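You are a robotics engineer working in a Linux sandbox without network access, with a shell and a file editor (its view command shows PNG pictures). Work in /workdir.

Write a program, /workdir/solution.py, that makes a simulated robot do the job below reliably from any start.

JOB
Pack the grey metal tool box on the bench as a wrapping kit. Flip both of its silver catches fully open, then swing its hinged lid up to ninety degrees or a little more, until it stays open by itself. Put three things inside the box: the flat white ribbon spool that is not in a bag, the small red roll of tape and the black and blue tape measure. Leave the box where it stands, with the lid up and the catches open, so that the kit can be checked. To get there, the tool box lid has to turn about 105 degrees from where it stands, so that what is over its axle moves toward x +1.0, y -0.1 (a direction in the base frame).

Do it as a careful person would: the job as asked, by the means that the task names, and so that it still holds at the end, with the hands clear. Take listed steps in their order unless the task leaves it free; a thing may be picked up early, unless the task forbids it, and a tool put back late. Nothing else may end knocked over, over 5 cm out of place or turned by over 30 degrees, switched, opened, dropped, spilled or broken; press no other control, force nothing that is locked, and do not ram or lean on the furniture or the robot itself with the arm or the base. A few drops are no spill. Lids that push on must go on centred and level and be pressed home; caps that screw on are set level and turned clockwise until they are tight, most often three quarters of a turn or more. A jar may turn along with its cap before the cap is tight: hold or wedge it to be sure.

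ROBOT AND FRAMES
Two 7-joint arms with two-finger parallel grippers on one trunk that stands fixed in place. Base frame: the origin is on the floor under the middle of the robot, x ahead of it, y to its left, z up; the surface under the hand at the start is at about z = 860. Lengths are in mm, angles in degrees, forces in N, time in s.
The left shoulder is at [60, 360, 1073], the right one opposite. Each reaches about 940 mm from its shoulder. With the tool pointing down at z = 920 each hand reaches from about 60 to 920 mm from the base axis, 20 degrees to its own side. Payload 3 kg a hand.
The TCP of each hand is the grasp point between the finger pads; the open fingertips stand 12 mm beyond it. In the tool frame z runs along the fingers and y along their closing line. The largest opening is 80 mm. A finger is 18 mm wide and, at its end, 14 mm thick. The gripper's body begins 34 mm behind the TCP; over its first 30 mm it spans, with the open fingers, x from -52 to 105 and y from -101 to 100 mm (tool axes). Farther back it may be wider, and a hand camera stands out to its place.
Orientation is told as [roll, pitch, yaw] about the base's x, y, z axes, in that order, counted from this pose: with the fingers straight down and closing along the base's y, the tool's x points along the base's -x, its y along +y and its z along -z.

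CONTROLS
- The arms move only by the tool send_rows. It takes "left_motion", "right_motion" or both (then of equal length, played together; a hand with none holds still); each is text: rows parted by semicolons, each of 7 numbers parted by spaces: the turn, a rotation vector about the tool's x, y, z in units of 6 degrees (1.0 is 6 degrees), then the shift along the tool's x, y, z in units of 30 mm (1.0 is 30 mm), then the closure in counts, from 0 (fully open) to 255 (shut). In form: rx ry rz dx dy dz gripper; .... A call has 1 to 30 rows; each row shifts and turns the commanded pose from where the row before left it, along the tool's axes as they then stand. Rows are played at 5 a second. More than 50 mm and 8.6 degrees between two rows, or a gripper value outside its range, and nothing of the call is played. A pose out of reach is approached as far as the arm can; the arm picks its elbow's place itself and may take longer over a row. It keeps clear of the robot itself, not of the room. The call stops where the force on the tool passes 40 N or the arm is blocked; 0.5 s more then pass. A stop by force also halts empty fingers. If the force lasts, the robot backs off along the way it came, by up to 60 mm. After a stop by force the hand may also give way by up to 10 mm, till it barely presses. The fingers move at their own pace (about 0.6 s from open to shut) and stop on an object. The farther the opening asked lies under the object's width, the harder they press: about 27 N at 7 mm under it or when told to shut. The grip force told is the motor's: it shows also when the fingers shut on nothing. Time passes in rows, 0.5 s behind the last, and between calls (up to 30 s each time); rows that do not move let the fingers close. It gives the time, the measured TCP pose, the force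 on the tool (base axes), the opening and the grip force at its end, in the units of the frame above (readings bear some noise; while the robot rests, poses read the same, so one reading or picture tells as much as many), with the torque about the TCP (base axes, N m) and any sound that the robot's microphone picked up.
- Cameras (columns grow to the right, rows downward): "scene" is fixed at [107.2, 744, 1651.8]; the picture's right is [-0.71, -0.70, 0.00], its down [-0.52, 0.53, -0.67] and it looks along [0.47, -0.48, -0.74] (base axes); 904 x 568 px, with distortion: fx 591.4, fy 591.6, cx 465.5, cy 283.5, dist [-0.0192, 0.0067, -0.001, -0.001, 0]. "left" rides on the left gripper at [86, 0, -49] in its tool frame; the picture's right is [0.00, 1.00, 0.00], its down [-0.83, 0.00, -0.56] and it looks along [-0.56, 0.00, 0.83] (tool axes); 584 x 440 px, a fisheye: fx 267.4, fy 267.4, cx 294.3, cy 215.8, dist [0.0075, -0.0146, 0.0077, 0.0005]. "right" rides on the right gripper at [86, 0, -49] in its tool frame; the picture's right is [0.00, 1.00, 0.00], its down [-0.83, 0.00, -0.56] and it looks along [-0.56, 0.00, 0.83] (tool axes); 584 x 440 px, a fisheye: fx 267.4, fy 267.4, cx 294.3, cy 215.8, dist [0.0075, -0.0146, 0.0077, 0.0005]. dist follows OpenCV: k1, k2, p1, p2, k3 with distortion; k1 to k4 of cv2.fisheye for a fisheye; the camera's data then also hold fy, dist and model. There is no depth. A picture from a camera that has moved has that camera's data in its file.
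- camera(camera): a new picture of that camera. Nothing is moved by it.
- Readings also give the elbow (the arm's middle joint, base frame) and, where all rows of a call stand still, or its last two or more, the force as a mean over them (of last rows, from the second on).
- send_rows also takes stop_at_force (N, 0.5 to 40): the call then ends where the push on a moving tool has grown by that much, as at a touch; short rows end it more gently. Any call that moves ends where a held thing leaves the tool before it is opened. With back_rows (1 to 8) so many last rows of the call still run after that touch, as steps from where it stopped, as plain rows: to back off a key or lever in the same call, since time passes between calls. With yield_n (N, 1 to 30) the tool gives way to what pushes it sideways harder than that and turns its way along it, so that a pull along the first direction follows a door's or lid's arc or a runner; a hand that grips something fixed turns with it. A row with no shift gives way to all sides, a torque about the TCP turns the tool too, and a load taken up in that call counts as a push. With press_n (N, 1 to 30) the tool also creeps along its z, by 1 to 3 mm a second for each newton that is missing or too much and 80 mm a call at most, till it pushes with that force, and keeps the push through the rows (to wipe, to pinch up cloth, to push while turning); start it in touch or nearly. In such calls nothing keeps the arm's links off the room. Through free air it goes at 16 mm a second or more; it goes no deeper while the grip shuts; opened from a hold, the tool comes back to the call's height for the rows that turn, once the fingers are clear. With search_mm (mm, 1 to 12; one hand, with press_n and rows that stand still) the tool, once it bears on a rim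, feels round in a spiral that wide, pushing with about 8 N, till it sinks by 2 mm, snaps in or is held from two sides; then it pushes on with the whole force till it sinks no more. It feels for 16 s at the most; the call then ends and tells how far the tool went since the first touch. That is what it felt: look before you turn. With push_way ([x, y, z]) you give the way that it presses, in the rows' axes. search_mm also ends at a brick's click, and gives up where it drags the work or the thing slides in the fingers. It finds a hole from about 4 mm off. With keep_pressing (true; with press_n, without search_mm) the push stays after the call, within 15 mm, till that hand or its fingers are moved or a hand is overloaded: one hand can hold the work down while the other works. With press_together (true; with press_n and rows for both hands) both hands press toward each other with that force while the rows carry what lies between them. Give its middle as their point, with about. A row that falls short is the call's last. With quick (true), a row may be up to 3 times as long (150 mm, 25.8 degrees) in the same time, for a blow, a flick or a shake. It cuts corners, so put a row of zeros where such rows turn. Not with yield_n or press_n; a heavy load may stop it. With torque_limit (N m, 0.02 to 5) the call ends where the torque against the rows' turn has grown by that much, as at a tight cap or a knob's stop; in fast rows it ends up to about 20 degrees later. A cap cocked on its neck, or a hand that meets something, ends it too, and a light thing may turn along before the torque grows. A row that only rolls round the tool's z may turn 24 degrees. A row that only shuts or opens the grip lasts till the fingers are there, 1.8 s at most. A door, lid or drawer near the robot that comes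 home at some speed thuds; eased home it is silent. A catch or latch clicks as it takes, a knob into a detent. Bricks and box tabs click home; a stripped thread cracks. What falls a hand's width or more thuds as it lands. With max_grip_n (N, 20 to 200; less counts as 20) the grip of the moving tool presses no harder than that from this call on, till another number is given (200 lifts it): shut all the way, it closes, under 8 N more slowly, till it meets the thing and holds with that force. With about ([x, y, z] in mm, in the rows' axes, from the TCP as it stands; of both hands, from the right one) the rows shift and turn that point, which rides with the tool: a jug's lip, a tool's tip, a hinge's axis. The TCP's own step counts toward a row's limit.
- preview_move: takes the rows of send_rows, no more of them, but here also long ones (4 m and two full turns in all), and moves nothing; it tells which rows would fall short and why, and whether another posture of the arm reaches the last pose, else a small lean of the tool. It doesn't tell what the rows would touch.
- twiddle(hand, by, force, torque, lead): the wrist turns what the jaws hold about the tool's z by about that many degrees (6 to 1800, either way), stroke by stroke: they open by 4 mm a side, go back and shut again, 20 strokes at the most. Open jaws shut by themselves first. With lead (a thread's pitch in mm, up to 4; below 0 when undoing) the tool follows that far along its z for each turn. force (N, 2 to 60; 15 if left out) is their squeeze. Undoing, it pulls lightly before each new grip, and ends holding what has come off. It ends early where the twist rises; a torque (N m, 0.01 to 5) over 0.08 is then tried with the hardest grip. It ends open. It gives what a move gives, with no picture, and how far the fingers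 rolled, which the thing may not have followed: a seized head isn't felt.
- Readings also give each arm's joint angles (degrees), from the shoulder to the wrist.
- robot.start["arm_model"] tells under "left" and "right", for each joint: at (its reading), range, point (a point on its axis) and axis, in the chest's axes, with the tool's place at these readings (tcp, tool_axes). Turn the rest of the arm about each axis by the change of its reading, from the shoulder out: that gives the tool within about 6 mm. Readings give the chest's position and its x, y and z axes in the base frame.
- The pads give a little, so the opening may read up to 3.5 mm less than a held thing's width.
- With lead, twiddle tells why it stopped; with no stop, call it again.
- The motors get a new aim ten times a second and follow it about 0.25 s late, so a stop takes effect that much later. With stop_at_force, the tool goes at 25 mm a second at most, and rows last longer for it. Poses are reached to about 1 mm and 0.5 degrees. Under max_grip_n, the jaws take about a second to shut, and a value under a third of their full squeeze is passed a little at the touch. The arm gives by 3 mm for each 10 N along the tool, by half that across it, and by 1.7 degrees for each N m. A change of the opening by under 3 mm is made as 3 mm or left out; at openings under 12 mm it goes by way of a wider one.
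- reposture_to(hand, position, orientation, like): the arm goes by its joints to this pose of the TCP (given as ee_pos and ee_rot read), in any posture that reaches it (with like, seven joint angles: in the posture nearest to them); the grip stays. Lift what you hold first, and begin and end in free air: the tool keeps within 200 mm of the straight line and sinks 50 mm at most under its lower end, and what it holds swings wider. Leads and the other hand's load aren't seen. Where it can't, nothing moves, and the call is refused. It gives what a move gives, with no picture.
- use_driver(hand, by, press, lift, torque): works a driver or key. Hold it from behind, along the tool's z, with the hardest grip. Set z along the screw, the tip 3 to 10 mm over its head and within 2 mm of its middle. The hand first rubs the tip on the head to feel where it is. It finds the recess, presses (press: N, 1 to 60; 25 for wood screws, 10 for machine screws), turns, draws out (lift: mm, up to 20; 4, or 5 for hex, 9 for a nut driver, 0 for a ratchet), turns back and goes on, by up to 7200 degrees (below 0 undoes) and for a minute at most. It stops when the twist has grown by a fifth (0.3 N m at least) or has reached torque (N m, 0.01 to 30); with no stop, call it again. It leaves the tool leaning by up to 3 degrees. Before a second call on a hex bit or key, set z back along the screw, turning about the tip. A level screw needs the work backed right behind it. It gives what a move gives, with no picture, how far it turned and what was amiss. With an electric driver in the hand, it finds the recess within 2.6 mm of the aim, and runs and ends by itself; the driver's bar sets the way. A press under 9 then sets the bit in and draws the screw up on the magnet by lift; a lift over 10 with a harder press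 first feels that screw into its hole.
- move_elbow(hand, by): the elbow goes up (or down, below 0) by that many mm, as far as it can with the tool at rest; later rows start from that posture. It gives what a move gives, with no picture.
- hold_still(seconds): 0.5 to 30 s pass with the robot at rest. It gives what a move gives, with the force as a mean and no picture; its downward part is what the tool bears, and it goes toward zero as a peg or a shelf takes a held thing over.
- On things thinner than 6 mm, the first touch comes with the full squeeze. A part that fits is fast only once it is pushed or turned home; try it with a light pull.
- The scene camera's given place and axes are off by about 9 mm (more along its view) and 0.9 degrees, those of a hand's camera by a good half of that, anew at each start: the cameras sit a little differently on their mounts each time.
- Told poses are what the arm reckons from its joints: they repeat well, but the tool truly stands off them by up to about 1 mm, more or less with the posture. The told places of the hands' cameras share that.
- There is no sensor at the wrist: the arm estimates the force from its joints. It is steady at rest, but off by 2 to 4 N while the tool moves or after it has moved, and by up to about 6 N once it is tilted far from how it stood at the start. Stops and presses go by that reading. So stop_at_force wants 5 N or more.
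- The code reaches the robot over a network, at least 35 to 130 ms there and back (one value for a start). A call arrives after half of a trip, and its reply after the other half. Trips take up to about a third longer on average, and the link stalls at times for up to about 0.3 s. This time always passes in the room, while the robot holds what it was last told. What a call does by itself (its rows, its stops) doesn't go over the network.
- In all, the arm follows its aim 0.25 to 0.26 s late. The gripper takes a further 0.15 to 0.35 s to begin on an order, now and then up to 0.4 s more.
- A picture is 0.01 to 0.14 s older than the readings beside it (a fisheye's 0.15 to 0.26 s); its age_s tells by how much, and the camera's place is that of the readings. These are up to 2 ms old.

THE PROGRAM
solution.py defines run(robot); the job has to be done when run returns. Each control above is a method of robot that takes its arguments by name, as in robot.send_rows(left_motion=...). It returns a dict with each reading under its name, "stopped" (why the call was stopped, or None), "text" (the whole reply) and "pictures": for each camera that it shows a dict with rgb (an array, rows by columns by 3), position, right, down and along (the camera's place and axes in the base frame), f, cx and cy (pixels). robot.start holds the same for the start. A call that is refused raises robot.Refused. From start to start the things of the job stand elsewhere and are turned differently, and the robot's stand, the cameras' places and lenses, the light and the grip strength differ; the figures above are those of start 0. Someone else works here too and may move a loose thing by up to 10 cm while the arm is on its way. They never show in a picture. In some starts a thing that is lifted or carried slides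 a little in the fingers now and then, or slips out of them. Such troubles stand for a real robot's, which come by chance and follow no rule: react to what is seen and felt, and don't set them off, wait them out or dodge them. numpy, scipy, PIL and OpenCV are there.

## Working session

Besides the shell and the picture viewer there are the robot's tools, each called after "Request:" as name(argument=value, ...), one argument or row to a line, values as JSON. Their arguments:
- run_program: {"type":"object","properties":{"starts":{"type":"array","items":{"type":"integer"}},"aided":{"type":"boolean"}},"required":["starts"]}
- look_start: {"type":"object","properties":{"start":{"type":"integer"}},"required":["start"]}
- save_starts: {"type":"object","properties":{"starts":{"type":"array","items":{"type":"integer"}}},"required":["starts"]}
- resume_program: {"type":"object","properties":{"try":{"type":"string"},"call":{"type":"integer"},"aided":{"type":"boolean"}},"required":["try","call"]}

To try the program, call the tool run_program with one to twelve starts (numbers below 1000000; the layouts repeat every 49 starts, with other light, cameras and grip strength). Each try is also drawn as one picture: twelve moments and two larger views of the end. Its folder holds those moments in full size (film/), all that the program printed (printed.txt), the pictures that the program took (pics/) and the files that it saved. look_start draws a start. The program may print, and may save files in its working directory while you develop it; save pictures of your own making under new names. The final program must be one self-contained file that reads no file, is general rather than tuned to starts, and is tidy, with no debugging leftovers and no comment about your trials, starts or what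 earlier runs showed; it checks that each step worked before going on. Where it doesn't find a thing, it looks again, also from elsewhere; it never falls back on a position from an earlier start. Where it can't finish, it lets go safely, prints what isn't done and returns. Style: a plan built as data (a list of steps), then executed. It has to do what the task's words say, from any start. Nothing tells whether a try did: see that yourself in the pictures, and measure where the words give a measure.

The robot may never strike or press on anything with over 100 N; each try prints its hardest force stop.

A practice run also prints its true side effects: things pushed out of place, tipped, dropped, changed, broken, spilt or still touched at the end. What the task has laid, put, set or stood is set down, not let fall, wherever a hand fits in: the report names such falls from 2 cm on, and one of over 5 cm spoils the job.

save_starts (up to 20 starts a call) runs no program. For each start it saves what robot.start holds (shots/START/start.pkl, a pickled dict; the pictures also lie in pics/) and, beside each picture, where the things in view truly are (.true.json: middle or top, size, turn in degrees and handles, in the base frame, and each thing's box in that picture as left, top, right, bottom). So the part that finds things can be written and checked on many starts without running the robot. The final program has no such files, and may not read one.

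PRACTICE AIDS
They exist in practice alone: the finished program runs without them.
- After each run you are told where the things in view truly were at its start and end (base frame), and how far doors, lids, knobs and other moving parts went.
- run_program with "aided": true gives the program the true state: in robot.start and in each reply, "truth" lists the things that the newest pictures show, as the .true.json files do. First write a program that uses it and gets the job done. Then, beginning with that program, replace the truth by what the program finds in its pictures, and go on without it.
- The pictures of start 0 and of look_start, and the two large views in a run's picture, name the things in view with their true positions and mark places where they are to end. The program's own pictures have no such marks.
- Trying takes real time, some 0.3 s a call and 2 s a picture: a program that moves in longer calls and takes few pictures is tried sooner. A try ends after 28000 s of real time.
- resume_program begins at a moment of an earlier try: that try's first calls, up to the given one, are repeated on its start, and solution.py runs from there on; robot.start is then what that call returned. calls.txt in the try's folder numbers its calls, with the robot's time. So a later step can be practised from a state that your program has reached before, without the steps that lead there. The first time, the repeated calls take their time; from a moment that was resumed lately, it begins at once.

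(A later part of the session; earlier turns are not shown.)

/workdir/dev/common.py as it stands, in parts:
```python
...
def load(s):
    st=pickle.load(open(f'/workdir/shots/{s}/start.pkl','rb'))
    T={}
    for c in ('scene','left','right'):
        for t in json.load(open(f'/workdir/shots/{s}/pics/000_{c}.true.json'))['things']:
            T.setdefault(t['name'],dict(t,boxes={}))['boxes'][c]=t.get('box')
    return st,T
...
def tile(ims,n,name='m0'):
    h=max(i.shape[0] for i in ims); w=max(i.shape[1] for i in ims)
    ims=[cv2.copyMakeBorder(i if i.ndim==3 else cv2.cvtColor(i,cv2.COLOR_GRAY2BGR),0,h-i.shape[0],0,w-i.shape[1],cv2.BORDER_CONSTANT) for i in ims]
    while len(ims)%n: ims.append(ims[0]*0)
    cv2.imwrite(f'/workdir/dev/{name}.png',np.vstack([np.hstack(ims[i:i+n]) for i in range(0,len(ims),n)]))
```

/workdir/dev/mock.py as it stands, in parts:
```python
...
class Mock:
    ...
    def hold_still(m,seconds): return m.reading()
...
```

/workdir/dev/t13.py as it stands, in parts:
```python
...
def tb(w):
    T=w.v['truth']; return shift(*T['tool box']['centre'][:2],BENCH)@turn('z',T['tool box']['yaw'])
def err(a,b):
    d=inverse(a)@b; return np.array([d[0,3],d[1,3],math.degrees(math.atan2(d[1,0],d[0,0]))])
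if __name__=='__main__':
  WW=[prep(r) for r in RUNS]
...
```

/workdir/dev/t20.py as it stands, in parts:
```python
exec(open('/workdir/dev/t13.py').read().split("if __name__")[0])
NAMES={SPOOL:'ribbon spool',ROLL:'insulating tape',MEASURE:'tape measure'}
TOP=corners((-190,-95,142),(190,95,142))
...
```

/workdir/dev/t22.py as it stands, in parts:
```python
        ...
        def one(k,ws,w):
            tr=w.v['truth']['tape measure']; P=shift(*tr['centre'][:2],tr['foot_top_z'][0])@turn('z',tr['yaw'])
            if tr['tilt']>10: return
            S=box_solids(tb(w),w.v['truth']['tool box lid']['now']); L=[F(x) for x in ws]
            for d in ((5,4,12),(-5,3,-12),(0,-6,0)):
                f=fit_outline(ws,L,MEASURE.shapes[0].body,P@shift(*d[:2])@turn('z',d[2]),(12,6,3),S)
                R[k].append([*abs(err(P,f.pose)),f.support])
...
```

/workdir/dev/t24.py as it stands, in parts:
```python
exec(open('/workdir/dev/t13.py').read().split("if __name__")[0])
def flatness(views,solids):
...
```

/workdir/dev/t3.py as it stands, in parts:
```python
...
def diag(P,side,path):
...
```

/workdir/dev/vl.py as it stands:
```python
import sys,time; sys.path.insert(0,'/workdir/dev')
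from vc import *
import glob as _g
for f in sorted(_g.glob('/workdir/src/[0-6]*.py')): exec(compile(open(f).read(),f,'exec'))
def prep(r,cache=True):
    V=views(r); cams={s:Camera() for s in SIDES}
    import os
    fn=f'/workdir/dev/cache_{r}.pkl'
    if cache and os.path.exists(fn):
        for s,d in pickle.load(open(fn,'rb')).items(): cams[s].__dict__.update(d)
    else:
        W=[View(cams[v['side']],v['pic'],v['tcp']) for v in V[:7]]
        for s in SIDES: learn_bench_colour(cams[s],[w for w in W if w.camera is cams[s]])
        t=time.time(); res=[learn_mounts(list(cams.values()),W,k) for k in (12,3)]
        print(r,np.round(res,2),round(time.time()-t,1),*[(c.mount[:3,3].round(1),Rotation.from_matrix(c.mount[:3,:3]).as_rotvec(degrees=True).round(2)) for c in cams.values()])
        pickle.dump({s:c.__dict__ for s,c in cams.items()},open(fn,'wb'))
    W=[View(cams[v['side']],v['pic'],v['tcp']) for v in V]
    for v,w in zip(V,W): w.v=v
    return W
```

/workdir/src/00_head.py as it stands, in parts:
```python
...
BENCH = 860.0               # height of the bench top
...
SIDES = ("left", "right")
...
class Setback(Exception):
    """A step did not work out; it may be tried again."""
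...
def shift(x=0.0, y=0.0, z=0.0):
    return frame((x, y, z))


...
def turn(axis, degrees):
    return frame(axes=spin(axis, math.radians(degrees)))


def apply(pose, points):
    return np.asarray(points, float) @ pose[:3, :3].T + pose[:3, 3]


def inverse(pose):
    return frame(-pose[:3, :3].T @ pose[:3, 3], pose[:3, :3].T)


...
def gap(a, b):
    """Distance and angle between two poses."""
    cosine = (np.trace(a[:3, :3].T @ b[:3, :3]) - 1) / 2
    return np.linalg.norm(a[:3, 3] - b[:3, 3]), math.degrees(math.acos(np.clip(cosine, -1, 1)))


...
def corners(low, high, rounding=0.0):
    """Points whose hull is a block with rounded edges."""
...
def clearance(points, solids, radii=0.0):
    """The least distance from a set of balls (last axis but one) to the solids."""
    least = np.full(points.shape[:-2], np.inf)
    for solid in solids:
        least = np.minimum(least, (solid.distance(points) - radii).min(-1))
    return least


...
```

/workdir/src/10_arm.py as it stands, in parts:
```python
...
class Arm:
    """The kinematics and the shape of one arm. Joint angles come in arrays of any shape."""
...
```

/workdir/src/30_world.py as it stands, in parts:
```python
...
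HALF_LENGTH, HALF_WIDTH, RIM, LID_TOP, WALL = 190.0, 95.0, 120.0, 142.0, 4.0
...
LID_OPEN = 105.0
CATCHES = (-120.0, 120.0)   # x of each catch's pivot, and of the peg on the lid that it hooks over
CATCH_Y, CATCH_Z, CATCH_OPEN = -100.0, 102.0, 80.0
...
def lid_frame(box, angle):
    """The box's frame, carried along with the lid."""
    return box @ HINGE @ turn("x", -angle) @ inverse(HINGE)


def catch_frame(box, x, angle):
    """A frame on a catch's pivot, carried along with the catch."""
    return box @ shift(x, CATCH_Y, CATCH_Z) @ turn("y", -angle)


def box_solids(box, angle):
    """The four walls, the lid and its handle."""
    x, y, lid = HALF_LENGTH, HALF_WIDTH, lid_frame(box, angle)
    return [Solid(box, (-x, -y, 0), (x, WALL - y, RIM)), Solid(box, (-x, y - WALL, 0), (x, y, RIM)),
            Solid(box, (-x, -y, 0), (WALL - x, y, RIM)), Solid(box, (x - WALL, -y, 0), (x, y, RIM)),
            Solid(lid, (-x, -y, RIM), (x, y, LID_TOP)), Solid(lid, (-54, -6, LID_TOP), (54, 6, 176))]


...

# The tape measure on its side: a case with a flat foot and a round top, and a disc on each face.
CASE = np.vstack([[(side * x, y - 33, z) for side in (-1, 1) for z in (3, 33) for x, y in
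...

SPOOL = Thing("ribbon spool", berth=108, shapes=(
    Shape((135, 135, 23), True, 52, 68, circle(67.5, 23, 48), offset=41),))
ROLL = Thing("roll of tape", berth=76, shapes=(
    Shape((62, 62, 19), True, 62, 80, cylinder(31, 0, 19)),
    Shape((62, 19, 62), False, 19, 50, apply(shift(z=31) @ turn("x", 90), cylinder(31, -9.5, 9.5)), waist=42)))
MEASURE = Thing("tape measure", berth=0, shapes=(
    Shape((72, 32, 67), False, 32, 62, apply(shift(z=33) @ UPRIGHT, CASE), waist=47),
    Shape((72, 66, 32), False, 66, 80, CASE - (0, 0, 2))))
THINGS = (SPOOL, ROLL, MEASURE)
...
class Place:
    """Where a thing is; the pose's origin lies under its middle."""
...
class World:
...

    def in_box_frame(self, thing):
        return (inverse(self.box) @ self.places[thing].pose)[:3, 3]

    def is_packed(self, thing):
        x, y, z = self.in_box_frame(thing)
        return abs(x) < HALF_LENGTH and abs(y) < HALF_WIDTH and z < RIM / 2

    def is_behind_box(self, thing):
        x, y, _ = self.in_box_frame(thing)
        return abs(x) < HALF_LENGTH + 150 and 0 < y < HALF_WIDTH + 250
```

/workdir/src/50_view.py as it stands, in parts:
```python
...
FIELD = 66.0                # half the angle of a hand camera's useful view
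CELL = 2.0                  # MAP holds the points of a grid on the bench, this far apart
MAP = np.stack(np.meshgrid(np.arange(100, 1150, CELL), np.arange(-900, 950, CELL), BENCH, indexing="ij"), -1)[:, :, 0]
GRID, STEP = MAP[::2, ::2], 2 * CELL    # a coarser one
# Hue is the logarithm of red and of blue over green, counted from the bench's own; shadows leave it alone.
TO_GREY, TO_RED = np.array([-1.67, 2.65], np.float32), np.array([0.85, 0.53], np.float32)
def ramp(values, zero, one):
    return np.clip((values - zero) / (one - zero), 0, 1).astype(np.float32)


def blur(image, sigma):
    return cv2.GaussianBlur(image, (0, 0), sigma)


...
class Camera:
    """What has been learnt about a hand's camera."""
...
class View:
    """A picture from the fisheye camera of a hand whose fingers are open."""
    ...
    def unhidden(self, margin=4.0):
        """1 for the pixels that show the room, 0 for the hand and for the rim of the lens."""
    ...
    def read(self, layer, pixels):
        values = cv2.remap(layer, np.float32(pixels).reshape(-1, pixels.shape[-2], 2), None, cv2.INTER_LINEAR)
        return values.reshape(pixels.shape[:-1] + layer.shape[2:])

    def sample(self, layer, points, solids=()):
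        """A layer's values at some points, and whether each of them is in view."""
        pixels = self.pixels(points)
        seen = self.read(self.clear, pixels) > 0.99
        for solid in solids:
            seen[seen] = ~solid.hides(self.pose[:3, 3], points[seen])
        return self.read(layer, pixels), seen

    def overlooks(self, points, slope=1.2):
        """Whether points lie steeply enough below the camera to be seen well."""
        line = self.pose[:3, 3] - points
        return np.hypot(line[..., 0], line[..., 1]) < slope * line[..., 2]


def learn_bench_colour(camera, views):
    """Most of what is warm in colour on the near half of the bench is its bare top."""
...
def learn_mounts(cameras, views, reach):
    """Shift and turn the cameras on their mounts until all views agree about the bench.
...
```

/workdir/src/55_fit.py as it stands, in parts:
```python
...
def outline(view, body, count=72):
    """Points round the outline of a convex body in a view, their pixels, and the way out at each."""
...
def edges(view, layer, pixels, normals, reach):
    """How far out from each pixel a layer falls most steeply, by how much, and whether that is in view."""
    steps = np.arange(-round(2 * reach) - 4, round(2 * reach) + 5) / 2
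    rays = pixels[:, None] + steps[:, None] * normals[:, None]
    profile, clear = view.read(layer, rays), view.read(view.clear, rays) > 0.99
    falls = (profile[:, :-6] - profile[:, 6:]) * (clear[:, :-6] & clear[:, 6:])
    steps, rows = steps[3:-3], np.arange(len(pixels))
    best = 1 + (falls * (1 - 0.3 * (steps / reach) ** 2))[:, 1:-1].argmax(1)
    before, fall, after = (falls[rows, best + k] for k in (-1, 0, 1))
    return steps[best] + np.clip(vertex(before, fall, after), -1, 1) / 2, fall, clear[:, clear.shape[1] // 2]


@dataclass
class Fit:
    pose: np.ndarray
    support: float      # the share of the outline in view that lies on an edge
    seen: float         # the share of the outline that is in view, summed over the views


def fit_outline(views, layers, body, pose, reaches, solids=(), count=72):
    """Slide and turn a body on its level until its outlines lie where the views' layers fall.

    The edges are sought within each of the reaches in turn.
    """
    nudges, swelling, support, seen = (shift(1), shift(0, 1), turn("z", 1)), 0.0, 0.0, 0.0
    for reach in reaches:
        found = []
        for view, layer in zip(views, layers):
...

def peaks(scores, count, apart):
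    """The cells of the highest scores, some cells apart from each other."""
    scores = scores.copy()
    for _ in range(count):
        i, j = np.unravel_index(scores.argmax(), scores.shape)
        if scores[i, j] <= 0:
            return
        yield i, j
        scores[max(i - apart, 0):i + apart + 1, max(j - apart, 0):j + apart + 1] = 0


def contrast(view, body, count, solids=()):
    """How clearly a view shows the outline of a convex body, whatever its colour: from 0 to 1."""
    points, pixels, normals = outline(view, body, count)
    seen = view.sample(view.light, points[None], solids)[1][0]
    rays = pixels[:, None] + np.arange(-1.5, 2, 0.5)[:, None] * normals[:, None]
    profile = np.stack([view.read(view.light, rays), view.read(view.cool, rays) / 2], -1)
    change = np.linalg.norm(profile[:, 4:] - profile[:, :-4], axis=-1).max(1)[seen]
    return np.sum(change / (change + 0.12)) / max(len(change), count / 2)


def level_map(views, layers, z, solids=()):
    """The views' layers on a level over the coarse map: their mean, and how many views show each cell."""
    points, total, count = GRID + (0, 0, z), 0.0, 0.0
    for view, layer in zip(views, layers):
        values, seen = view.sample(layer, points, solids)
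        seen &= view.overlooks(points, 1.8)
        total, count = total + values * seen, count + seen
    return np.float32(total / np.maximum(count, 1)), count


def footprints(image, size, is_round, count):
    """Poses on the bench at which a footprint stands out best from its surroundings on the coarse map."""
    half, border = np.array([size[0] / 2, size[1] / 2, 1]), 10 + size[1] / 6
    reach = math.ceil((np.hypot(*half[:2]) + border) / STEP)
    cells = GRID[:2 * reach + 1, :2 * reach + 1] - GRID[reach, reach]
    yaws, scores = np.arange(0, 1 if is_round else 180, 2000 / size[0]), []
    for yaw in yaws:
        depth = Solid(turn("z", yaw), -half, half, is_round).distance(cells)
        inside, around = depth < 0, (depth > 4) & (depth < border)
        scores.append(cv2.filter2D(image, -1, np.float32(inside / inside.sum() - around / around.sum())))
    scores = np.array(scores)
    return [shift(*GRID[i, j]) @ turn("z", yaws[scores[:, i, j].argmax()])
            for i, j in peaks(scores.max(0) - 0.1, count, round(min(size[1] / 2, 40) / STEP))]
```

View /workdir/dev/m0.png

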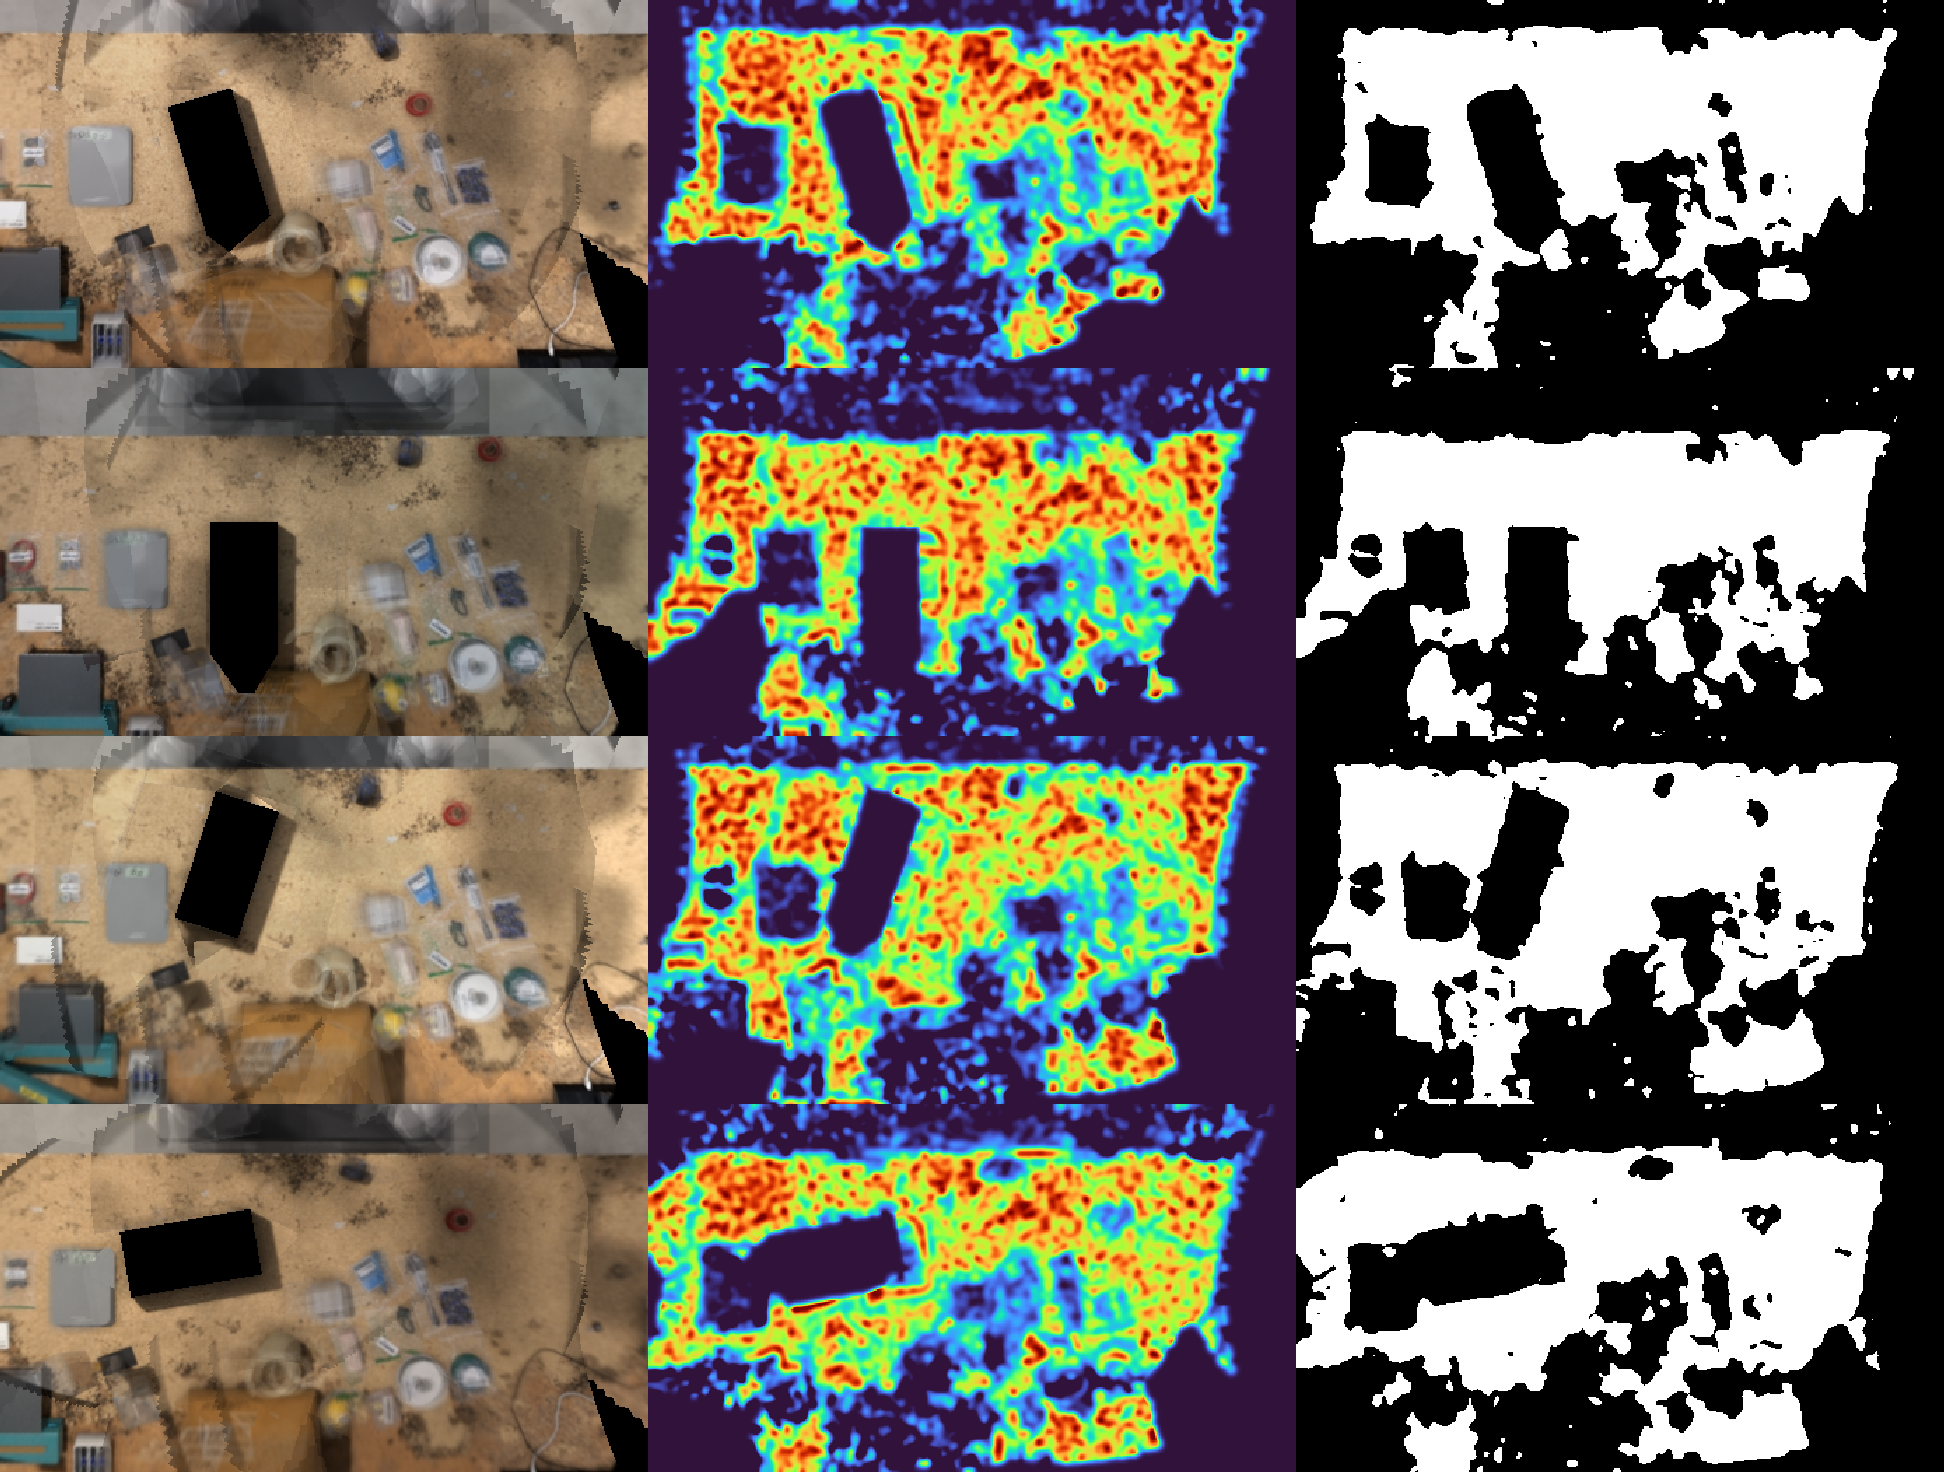

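```bash
cd /workdir && python3 - <<'E'
p='/workdir/src/55_fit.py'; s=open(p).read()
a=s.index('def fit_outline'); b=s.index('def peaks')
s=s[:a]+'''def fit_outline(views, layers, body, pose, reaches, solids=(), count=72, rise=0.01):
    """Slide and turn a body until its outlines lie where the views' layers fall.

    The edges are sought within each of the reaches in turn. The body may rise or sink by about
    the amount given, and its outlines may swell a little, as they do in a soft picture.
    """
    nudges = shift(1), shift(0, 1), shift(z=1), turn("z", 1)
    stiffness = np.diag([0.02, 0.02, 9 / rise ** 2, 0.02, count / 8])
    level, swelling = pose[2, 3], 0.0
    for reach in reaches:
        rows = []
        for view, layer in zip(views, layers):
            points, pixels, normals = outline(view, apply(pose, body), count)
            scale = view.focal[0] / np.linalg.norm(points - view.pose[:3, 3], axis=-1)
            offsets, falls = edges(view, layer, pixels, normals, max(2.5, reach * scale.mean()))
            local = apply(inverse(pose), points)
            effects = [((view.pixels(apply(pose @ nudge, local)) - pixels) * normals).sum(-1) for nudge in nudges]
            row = np.array([*effects, np.ones(count), offsets]) / np.maximum(0.8, scale)
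            rows.append(np.vstack([row, ramp(falls, 0.15, 0.5)]).T[view.sees(points, solids)])
        rows = np.vstack(rows)
        if len(rows) < count / 3:
            return Fit(pose, 0.0, 0.0)
        effects, offsets, strength = rows[:, :5], rows[:, 5], rows[:, 6]
        change, rest = np.array([0, 0, 0, 0, swelling]), np.array([0, 0, level - pose[2, 3], 0, 0])
        for tolerance in np.geomspace(max(reach / 2, 1), 0.8, 6):
            weighted = effects.T * strength / (1 + ((offsets - effects @ change) / tolerance) ** 2)
            change = np.linalg.solve(weighted @ effects + stiffness, weighted @ offsets + stiffness @ rest)
        pose, swelling = pose @ shift(*change[:3]) @ turn("z", change[3]), change[4]
    agreeing = strength * ramp(abs(offsets - effects @ change), 2.5, 1.2) * ramp(abs(swelling), 3, 1.5)
    return Fit(pose, agreeing.mean(), len(rows) / count)


'''+s[b:]
s=s.replace('''falls most steeply, by how much, and whether that is in view."""''','''falls most steeply, and by how much."""''')
s=s.replace(''' / 2, fall, clear[:, clear.shape[1] // 2]''',''' / 2, fall''')
s=s.replace("    seen = view.sample(view.light, points[None], solids)[1][0]\n","    seen = view.sees(points, solids)\n")
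open(p,'w').write(s)
p='/workdir/src/50_view.py'; s=open(p).read()
s=s.replace('''    def overlooks(''','''    def sees(self, points, solids=()):
        return self.sample(self.clear, points, solids)[1]

    def overlooks(''')
a=s.index('CELL = 2.0'); b=s.index('# Hue is')
maps=s[a:b]
s=s[:a]+s[b:]
open(p,'w').write(s)
p='/workdir/src/30_world.py'; s=open(p).read()
s=s.replace('''@dataclass
class World:
    """What is known of the bench."""
    box: np.ndarray = None
    lid: float = 0.0
    places: dict = field(default_factory=dict)
''',maps+'''

def look_up(image, points):
    """The values of a coarse map under some points."""
    cells = np.round((points - GRID[0, 0])[..., :2] / STEP).astype(int)
    return image[tuple(np.moveaxis(np.clip(cells, 0, np.subtract(image.shape, 1)), -1, 0))]


@dataclass
class World:
    """What is known of the bench."""
    box: np.ndarray = None
    lid: float = 0.0
    places: dict = field(default_factory=dict)
    bare: np.ndarray = None     # a coarse map of where nothing else lies on the bench
    low: np.ndarray = None      # and of where nothing tall stands
''')
s=s.replace('''    def in_box_frame(self, thing):
        return (inverse(self.box) @ self.places[thing].pose)[:3, 3]

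    def is_packed(self, thing):
        x, y, z = self.in_box_frame(thing)
        return abs(x) < HALF_LENGTH and abs(y) < HALF_WIDTH and z < RIM / 2

    def is_behind_box(self, thing):
        x, y, _ = self.in_box_frame(thing)
''','''    def is_inside(self, pose):
        x, y, z = (inverse(self.box) @ pose)[:3, 3]
        return abs(x) < HALF_LENGTH and abs(y) < HALF_WIDTH and z < RIM / 2

    def is_packed(self, thing):
        return thing in self.places and self.is_inside(self.places[thing].pose)

    def is_behind_box(self, thing):
        x, y, _ = (inverse(self.box) @ self.places[thing].pose)[:3, 3]
''')
open(p,'w').write(s)
E
cat >> src/55_fit.py <<'E'


def filling(views, layers, body, solids):
    """The mean of the views' layers within the outline of a body."""
    values = []
    for view, layer in zip(views, layers):
        points = outline(view, body, 36)[0]
        inner = points.mean(0) + np.sqrt(np.linspace(0.04, 0.9, 12))[:, None, None] * (points - points.mean(0))
        inner, seen = view.sample(layer, inner, solids)
        values.extend(inner[seen])
    return np.mean(values) if values else 0.0


def flatness(views, solids):
    """How well the views agree about the grain at the bench's level, over the coarse map: from 0 to 1."""
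    total = squares = count = 0
    for view in views:
        light, seen = view.sample(view.light, MAP, solids)
        seen = cv2.erode(np.float32(seen & view.overlooks(MAP, 1.5)), np.ones((5, 5)))
        specks = blur(light, 0.9) - blur(light, 3)
        specks *= seen / np.sqrt(blur(specks ** 2, 4) + 1e-5)
        total, squares, count = total + specks, squares + specks ** 2, count + seen
    return (blur(total ** 2 - squares, 5) / np.maximum(blur(count * (count - 1), 5), 1))[::2, ::2]
E
cat > src/60_eyes.py <<'E'

# ---------------------------------------------------------------- finding the box and the things

CATCH_PARTS = (corners((-6, -17, 13), (-6, -3, 34)),    # the face of the fin, the whole fin, the hook
               corners((-9, -17, 13), (-6, -3, 34)), corners((-10, -2, 35), (5, 2, 39)))
LID = corners((-HALF_LENGTH, -HALF_WIDTH, RIM), (HALF_LENGTH, HALF_WIDTH, LID_TOP))


def looks_bare(view):
    return ramp(abs(blur(view.cool, 1)), 0.45, 0.25) * ramp(abs(view.red), 0.2, 0.1)


def looks_grey(view):
    return ramp(view.cool, 0, 1.25)


def looks_white(view):
    return ramp(view.cool, 0.3, 0.9) * ramp(view.cool, 1.9, 1.4) * (0.5 + 3 * ramp(view.bright, -0.7, 0.6))


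def looks_red(view):
    return 2 * ramp(view.red, 0.05, 0.8) * ramp(view.cool, 1.2, 0.6)


def looks_blue(view):
    return ramp(view.cool, 1.35, 1.7) * ramp(view.red, -0.05, 0.02)


def looks_black(view):
    return ramp(view.cool, 0.1, 0.9) + 3 * ramp(view.bright, 0.4, -2.2) + 0.7 * looks_blue(view)


@dataclass
class Looks:
    """How a thing is told from the rest."""
    body: callable          # a layer that falls at its outline
    mark: callable          # a layer that shows its own colour
    filled: tuple           # the range of that colour's mean within the outline
    support: float          # the least support of the outline where it was not expected


LOOKS = {SPOOL: Looks(looks_white, looks_white, (0.8, 4), 0.65),
         ROLL: Looks(looks_red, looks_red, (0.5, 1.8), 0.72),
         MEASURE: Looks(looks_black, looks_blue, (0.02, 0.6), 0.62)}


def likeliest(angles, scores, expected):
    """The angle with the best score; a close call goes to the one expected."""
    return angles[np.argmax(np.array(scores) + 0.05 * (abs(angles - expected) <= 10))]


class Eyes:
    def __init__(self, rig, world):
        self.rig, self.world = rig, world
        self.cameras = {side: Camera() for side in SIDES}

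    def view(self, side):
        self.rig.robot.hold_still(seconds=0.5)
        picture = self.rig.robot.camera(camera=side)["pictures"][side]
        return View(self.cameras[side], picture, self.rig.pose(side))

    def calibrate(self, views):
        cameras = list(self.cameras.values())
        for camera in cameras:
            learn_bench_colour(camera, [view for view in views if view.camera is camera])
        if [learn_mounts(cameras, views, reach) for reach in (14, 3)][-1] > 1.2:
            raise Setback("the pictures do not agree with each other")
        for view in views:
            view.clear = view.unhidden()

    def map_bench(self, views):
        """Note where the bench is bare, but for the box and the things, and where nothing tall stands."""
        solids = box_solids(self.world.box, self.world.lid)
        known = clearance((GRID + (0, 0, 10))[..., None, :], self.world.solids()) < 15
        low = flatness(views, solids) > 0.25
        coloured = level_map(views, [looks_bare(view) for view in views], 0, solids) > 0.5
        bare = cv2.morphologyEx(np.uint8(coloured), cv2.MORPH_CLOSE, np.ones((7, 7))) & low
        before_bench = np.maximum.accumulate(blur(np.float32(bare), 2) > 0.7) == 0
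        self.world.bare = ((bare > 0) | known) & ~before_bench
        self.world.low = low | known | before_bench

    # -- the box

    def fit_box(self, views, pose, reaches):
        """Fit the top of the lid, or the rim once the lid is up."""
        z = LID_TOP if self.world.lid < 45 else RIM
        top = corners((-HALF_LENGTH, -HALF_WIDTH, z), (HALF_LENGTH, HALF_WIDTH, z))
        return fit_outline(views, [looks_grey(view) for view in views], top, pose, reaches, count=160)

    def find_box(self, views):
        grey = level_map(views, [looks_grey(view) for view in views], (RIM + LID_TOP) / 2)
        poses = footprints(grey ** 2, (2 * HALF_LENGTH, 2 * HALF_WIDTH), False, 3)
        fits = [self.fit_box(views, pose, (30, 15, 6, 3)) for pose in poses]
        best = max(fits, key=lambda fit: fit.support, default=None)
        if best is None or best.support < 0.33:
            raise Setback("the tool box is not to be seen")
        turned = self.world.box is not None and gap(self.world.box, best.pose)[1] > 90
        self.world.box = best.pose @ turn("z", 180 * turned)

    def box_is_in_place(self, view):
        fit = self.fit_box([view], self.world.box, (10, 4, 3))
        distance, angle = gap(fit.pose, self.world.box)
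        return fit.support > 0.25 and distance < 5 and angle < 1.8

    def catch_contrast(self, view, box, x, angle):
        return np.mean([contrast(view, apply(catch_frame(box, x, angle), part), 40) for part in CATCH_PARTS])

    def find_catches(self, back_view, front_view):
        """Turn the box's frame round if the catches are on what was taken for its back."""
        boxes = self.world.box @ turn("z", 180), self.world.box
        back, front = (np.mean([max(self.catch_contrast(view, box, x, angle) for angle in range(0, 90, 10))
                                for x in CATCHES]) for view, box in zip((back_view, front_view), boxes))
        if abs(back - front) < 0.06:
            raise Setback("the catches cannot be told from the hinges")
        self.world.box = boxes[int(front > back)]

    def catch_angle(self, view, x):
        angles = np.arange(0, CATCH_OPEN + 11, 5)
        return likeliest(angles, [self.catch_contrast(view, self.world.box, x, a) for a in angles], CATCH_OPEN)

    def lid_angle(self, view):
        angles, box = np.arange(0, 120, 2.5), self.world.box
        return likeliest(angles, [contrast(view, apply(lid_frame(box, a), LID), 160) for a in angles], LID_OPEN)

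    # -- the things

    def levels(self, thing, pose):
        """The heights at which a thing may rest there: on the bench, or in the box, or on the spool."""
        z = BENCH + WALL * self.world.is_inside(shift(*pose[:2, 3], BENCH))
        spool = self.world.places.get(SPOOL)
        if thing is not SPOOL and spool and math.dist(pose[:2, 3], spool.pose[:2, 3]) < 75:
            return z, z + spool.shape.size[2]
        return z,

    def guesses(self, thing, views, marks, solids):
        """Places at which the thing's colour stands out."""
        image = level_map(views, marks, thing.shapes[0].body[:, 2].mean(), solids)
        image *= sum(np.linalg.norm(GRID - arm.shoulder, axis=-1) < 1120 for arm in self.rig.arms.values()) > 0
        for pose, shape in itertools.product(footprints(image, thing.shapes[0].size[:1] * 2, True, 5), thing.shapes):
            yaws = (0,) if shape.round else range(0, 180 if shape.waist else 360, 45)
            for z, yaw in itertools.product(self.levels(thing, pose), yaws):
                yield Place(shape, shift(*pose[:2, 3], z) @ turn("z", yaw))

    def find_thing(self, thing, views, near=None):
        """Note where some views show a thing, which may be expected near a place; tells whether they do."""
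        looks, solids = LOOKS[thing], box_solids(self.world.box, self.world.lid)
        layers, marks = [looks.body(view) for view in views], [looks.mark(view) for view in views]

        def judge(place, reaches, least_fill):
            fit = fit_outline(views, layers, place.shape.body, place.pose, reaches, solids, rise=4)
            fill = filling(views, marks, apply(fit.pose, place.shape.body), solids)
            merit = fit.support * min(1, 0.5 + fit.seen / 1.6) * (least_fill <= fill <= looks.filled[1])
            return merit, Place(place.shape, fit.pose)

        merit, place = judge(near, (12, 5, 3), looks.filled[0] / 4) if near else (0, None)
        found = [(merit + 0.22, place)]
        if merit < 0.8:
            found += [judge(guess, (24, 12, 5, 3), looks.filled[0]) for guess in self.guesses(thing, views, marks, solids)]
        self.found = found
        merit, place = max(found, key=lambda pair: pair[0])
        if merit < looks.support:
            return False
        level = min(self.levels(thing, place.pose), key=lambda z: abs(z - place.pose[2, 3]))
        if place.pose[2, 3] < level + 6:
            place.pose[2, 3] = level
        self.world.places[thing] = place
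        return True
E
sed -i 's/    return np.float32(total \/ np.maximum(count, 1)), count/    return np.float32(total \/ np.maximum(count, 1))/; s/over the coarse map: their mean, and how many views show each cell\./over the coarse map: their mean./; s/peaks(scores.max(0) - 0.1, count/peaks(scores.max(0) - 0.01, count/' src/55_fit.py
cat > dev/t25.py <<'E'
exec(open('/workdir/dev/t13.py').read().split("if __name__")[0])
NAMES={SPOOL:'ribbon spool',ROLL:'insulating tape',MEASURE:'tape measure'}
ST=load(0)[0]
class R0: arms={s:Arm(s,ST) for s in SIDES}
def tplace(th,w):
    tr=w.v['truth'][NAMES[th]]; return Place(th.shapes[int(tr['tilt']>60)],shift(*tr['centre'][:2],tr['foot_top_z'][0])@turn('z',tr['yaw']))
def show(th,T,found):
    good=[f for f in found if f[1] and gap(f[1].pose,T.pose)[0]<25 and f[1].shape is T.shape]; bad=[f for f in found if f[1] and not any(f is g for g in good)]
    s=''
    if good:
        m,p=max(good,key=lambda f:f[0]); s+=f'{m:.2f} {(p.pose-T.pose)[:3,3].round(1)}'+('' if p.shape.round else f' {(err(T.pose,p.pose)[2]+90)%180-90:.0f}')
    else: s+='MISS'
    if bad:
        m,p=max(bad,key=lambda f:f[0]); s+=f' / {m:.2f} {p.pose[:3,3].round().astype(int)} sh{th.shapes.index(p.shape)}'+('near' if gap(p.pose,T.pose)[0]<40 else '')
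    return s
if __name__=='__main__':
  ims=[]
  for r in RUNS:
    W=prep(r); E=Eyes(R0,World()); t=time.time()
    E.find_box(W[:7]); B=tb(W[0])
    flip=gap(B,E.world.box)[1]>90
    E.find_box(W[:9]); E.find_catches(*((W[8],W[7]) if flip else (W[7],W[8])))
    print(r,err(B,E.world.box),round(time.time()-t,1),[E.box_is_in_place(w) for w in W[7:14]])
    for th in THINGS:
        t=time.time(); ok=E.find_thing(th,W[:9]); print('   ',th.name[:6],ok,round(time.time()-t,1),show(th,tplace(th,W[6]),E.found))
    E.map_bench(W[:9]); ims.append((E.world.bare*127+E.world.low*128).astype(np.uint8))
  tile(ims,4)
E
python3 dev/t25.py
```

```text
011_start103 [-0.58 -0.71 -0.48] 0.8 [True, True, True, True, True, True, True]
    ribbon True 0.8 0.98 [ 1.8 -1.7  0. ] / 0.36 [ 675 -870  857] sh0
    roll o True 1.4 1.00 [ 0.9 -0.6  0. ] / 0.58 [399 282 847] sh1near
    tape m True 2.4 0.76 [ 0.6 -1.6  2.2] 2 / 0.77 [1049 -589  860] sh1
011_start105 [ 0.6  -1.6  -0.07] 0.7 [True, True, True, True, True, True, True]
    ribbon True 0.7 0.98 [0.3 0.3 0. ] / 0.41 [ 723 -870  858] sh0
    roll o True 1.4 0.98 [-0.6  0.9  0. ] / 0.65 [356 372 856] sh1near
    tape m True 2.5 0.86 [-1.  -0.7  0. ] 0 / 0.55 [665 434 858] sh1
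011_start111 [ 0.21  1.06 -0.14] 0.9 [True, True, True, True, True, True, True]
    ribbon True 0.8 0.98 [-0.3 -0.   0. ] / 0.34 [ 776 -868  853] sh0
    roll o True 1.5 0.94 [ 1.1 -0.4  0. ] / 0.55 [348 419 847] sh1near
    tape m True 2.7 0.85 [ 1.5 -0.   0. ] -1 / 0.59 [720 425 857] sh0
011_start112 [-0.21  0.05 -0.57] 0.9 [True, True, True, True, True, True, True]
    ribbon True 0.8 0.99 [-0.7  0.8  0. ] / 0.32 [ 678 -820  857] sh0
    roll o True 1.4 1.00 [-0.9 -0.5  0. ] / 0.63 [275 334 849] sh1near
    tape m True 2.8 0.72 [-1.4 -1.3  0. ] 2 / 0.60 [1114  672  862] sh1
011_start114 [-0.06 -0.98  0.16] 1.0 [True, True, True, True, True, True, True]
    ribbon True 1.0 0.99 [ 0.9 -0.9  0. ] / 0.37 [ 729 -917  855] sh0
    roll o True 1.6 0.99 [0.  0.4 0. ] / 0.67 [431 388 852] sh1near
    tape m True 2.8 0.85 [-0.2 -0.1  0. ] -1 / 0.65 [1100 -637  861] sh1
011_start117 [ 0.01  0.36 -0.38] 0.9 [True, True, True, True, True, True, True]
    ribbon True 0.7 0.98 [2.6 0.4 0. ] / 0.34 [ 776 -780  856] sh0
    roll o True 1.3 1.00 [1.  1.5 0. ] / 0.87 [ 643 -918  860] sh1
    tape m True 2.6 0.89 [0.1 1.1 0. ] 1 / 0.66 [715 533 859] sh1
011_start125 [0.18 0.46 0.4 ] 0.8 [True, True, True, True, True, True, True]
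    ribbon True 1.0 0.97 [0.  1.7 0. ] / 0.36 [ 774 -870  858] sh0
    roll o True 1.4 0.98 [-0.8  0.8  0. ] / 0.63 [396 453 855] sh1near
    tape m True 2.7 0.86 [1.1 0.4 0. ] 0 / 0.62 [713 434 859] sh1
011_start127 [1.5  1.77 0.4 ] 0.7 [True, True, True, False, True, True, True]
    ribbon True 0.8 0.94 [-0.9 -2.3  0. ] / 0.38 [ 769 -861  854] sh0
    roll o True 1.5 0.95 [0.3 0.2 0. ] / 0.61 [329 331 849] sh1near
    tape m True 2.8 0.78 [-1.2  2.1  0. ] 1 / 0.61 [714 431 859] sh1
011_start132 [1.06 0.1  0.5 ] 0.9 [True, True, True, True, True, True, True]
    ribbon True 0.8 0.96 [-0.6  0.2  0. ] / 0.32 [ 675 -862  855] sh0
    roll o True 1.7 0.96 [ 0.5 -0.4  0. ] / 0.59 [290 455 852] sh1near
    tape m True 2.7 0.69 [0.3 0.9 1.2] 1 / 0.77 [1121  613  860] sh1
011_start134 [-0.08 -0.51 -0.38] 0.8 [True, True, True, True, True, True, True]
    ribbon True 0.8 0.96 [-0.3  0.9  0. ] / 0.35 [ 677 -777  856] sh0
    roll o True 1.4 1.00 [-1.3  0.3  0. ] / 0.72 [ 546 -918  861] sh1
    tape m True 2.5 0.76 [-1.4 -0.6  0. ] 2 / 0.57 [614 533 857] sh1
011_start139 [ 0.17  0.27 -0.25] 0.9 [True, True, True, True, True, True, True]
    ribbon True 0.8 0.96 [-1.1 -0.1  0. ] / 0.36 [ 679 -819  853] sh0
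    roll o True 1.5 1.00 [-0.7 -0.7  0. ] / 0.61 [388 357 847] sh1near
    tape m True 2.7 0.90 [-0.2 -0.9  0. ] -0 / 0.67 [1045 -536  860] sh0
011_start142 [ 0.55 -1.3  -0.04] 0.8 [True, True, True, False, True, True, True]
    ribbon True 0.8 0.97 [-2.3  1.3  0. ] / 0.34 [ 615 -578  857] sh0
    roll o True 1.4 1.00 [-0.9 -0.3  0. ] / 0.69 [256 367 844] sh1near
    tape m True 2.6 0.76 [-0.1  0.   0. ] 1 / 0.60 [640 493 854] sh1
```

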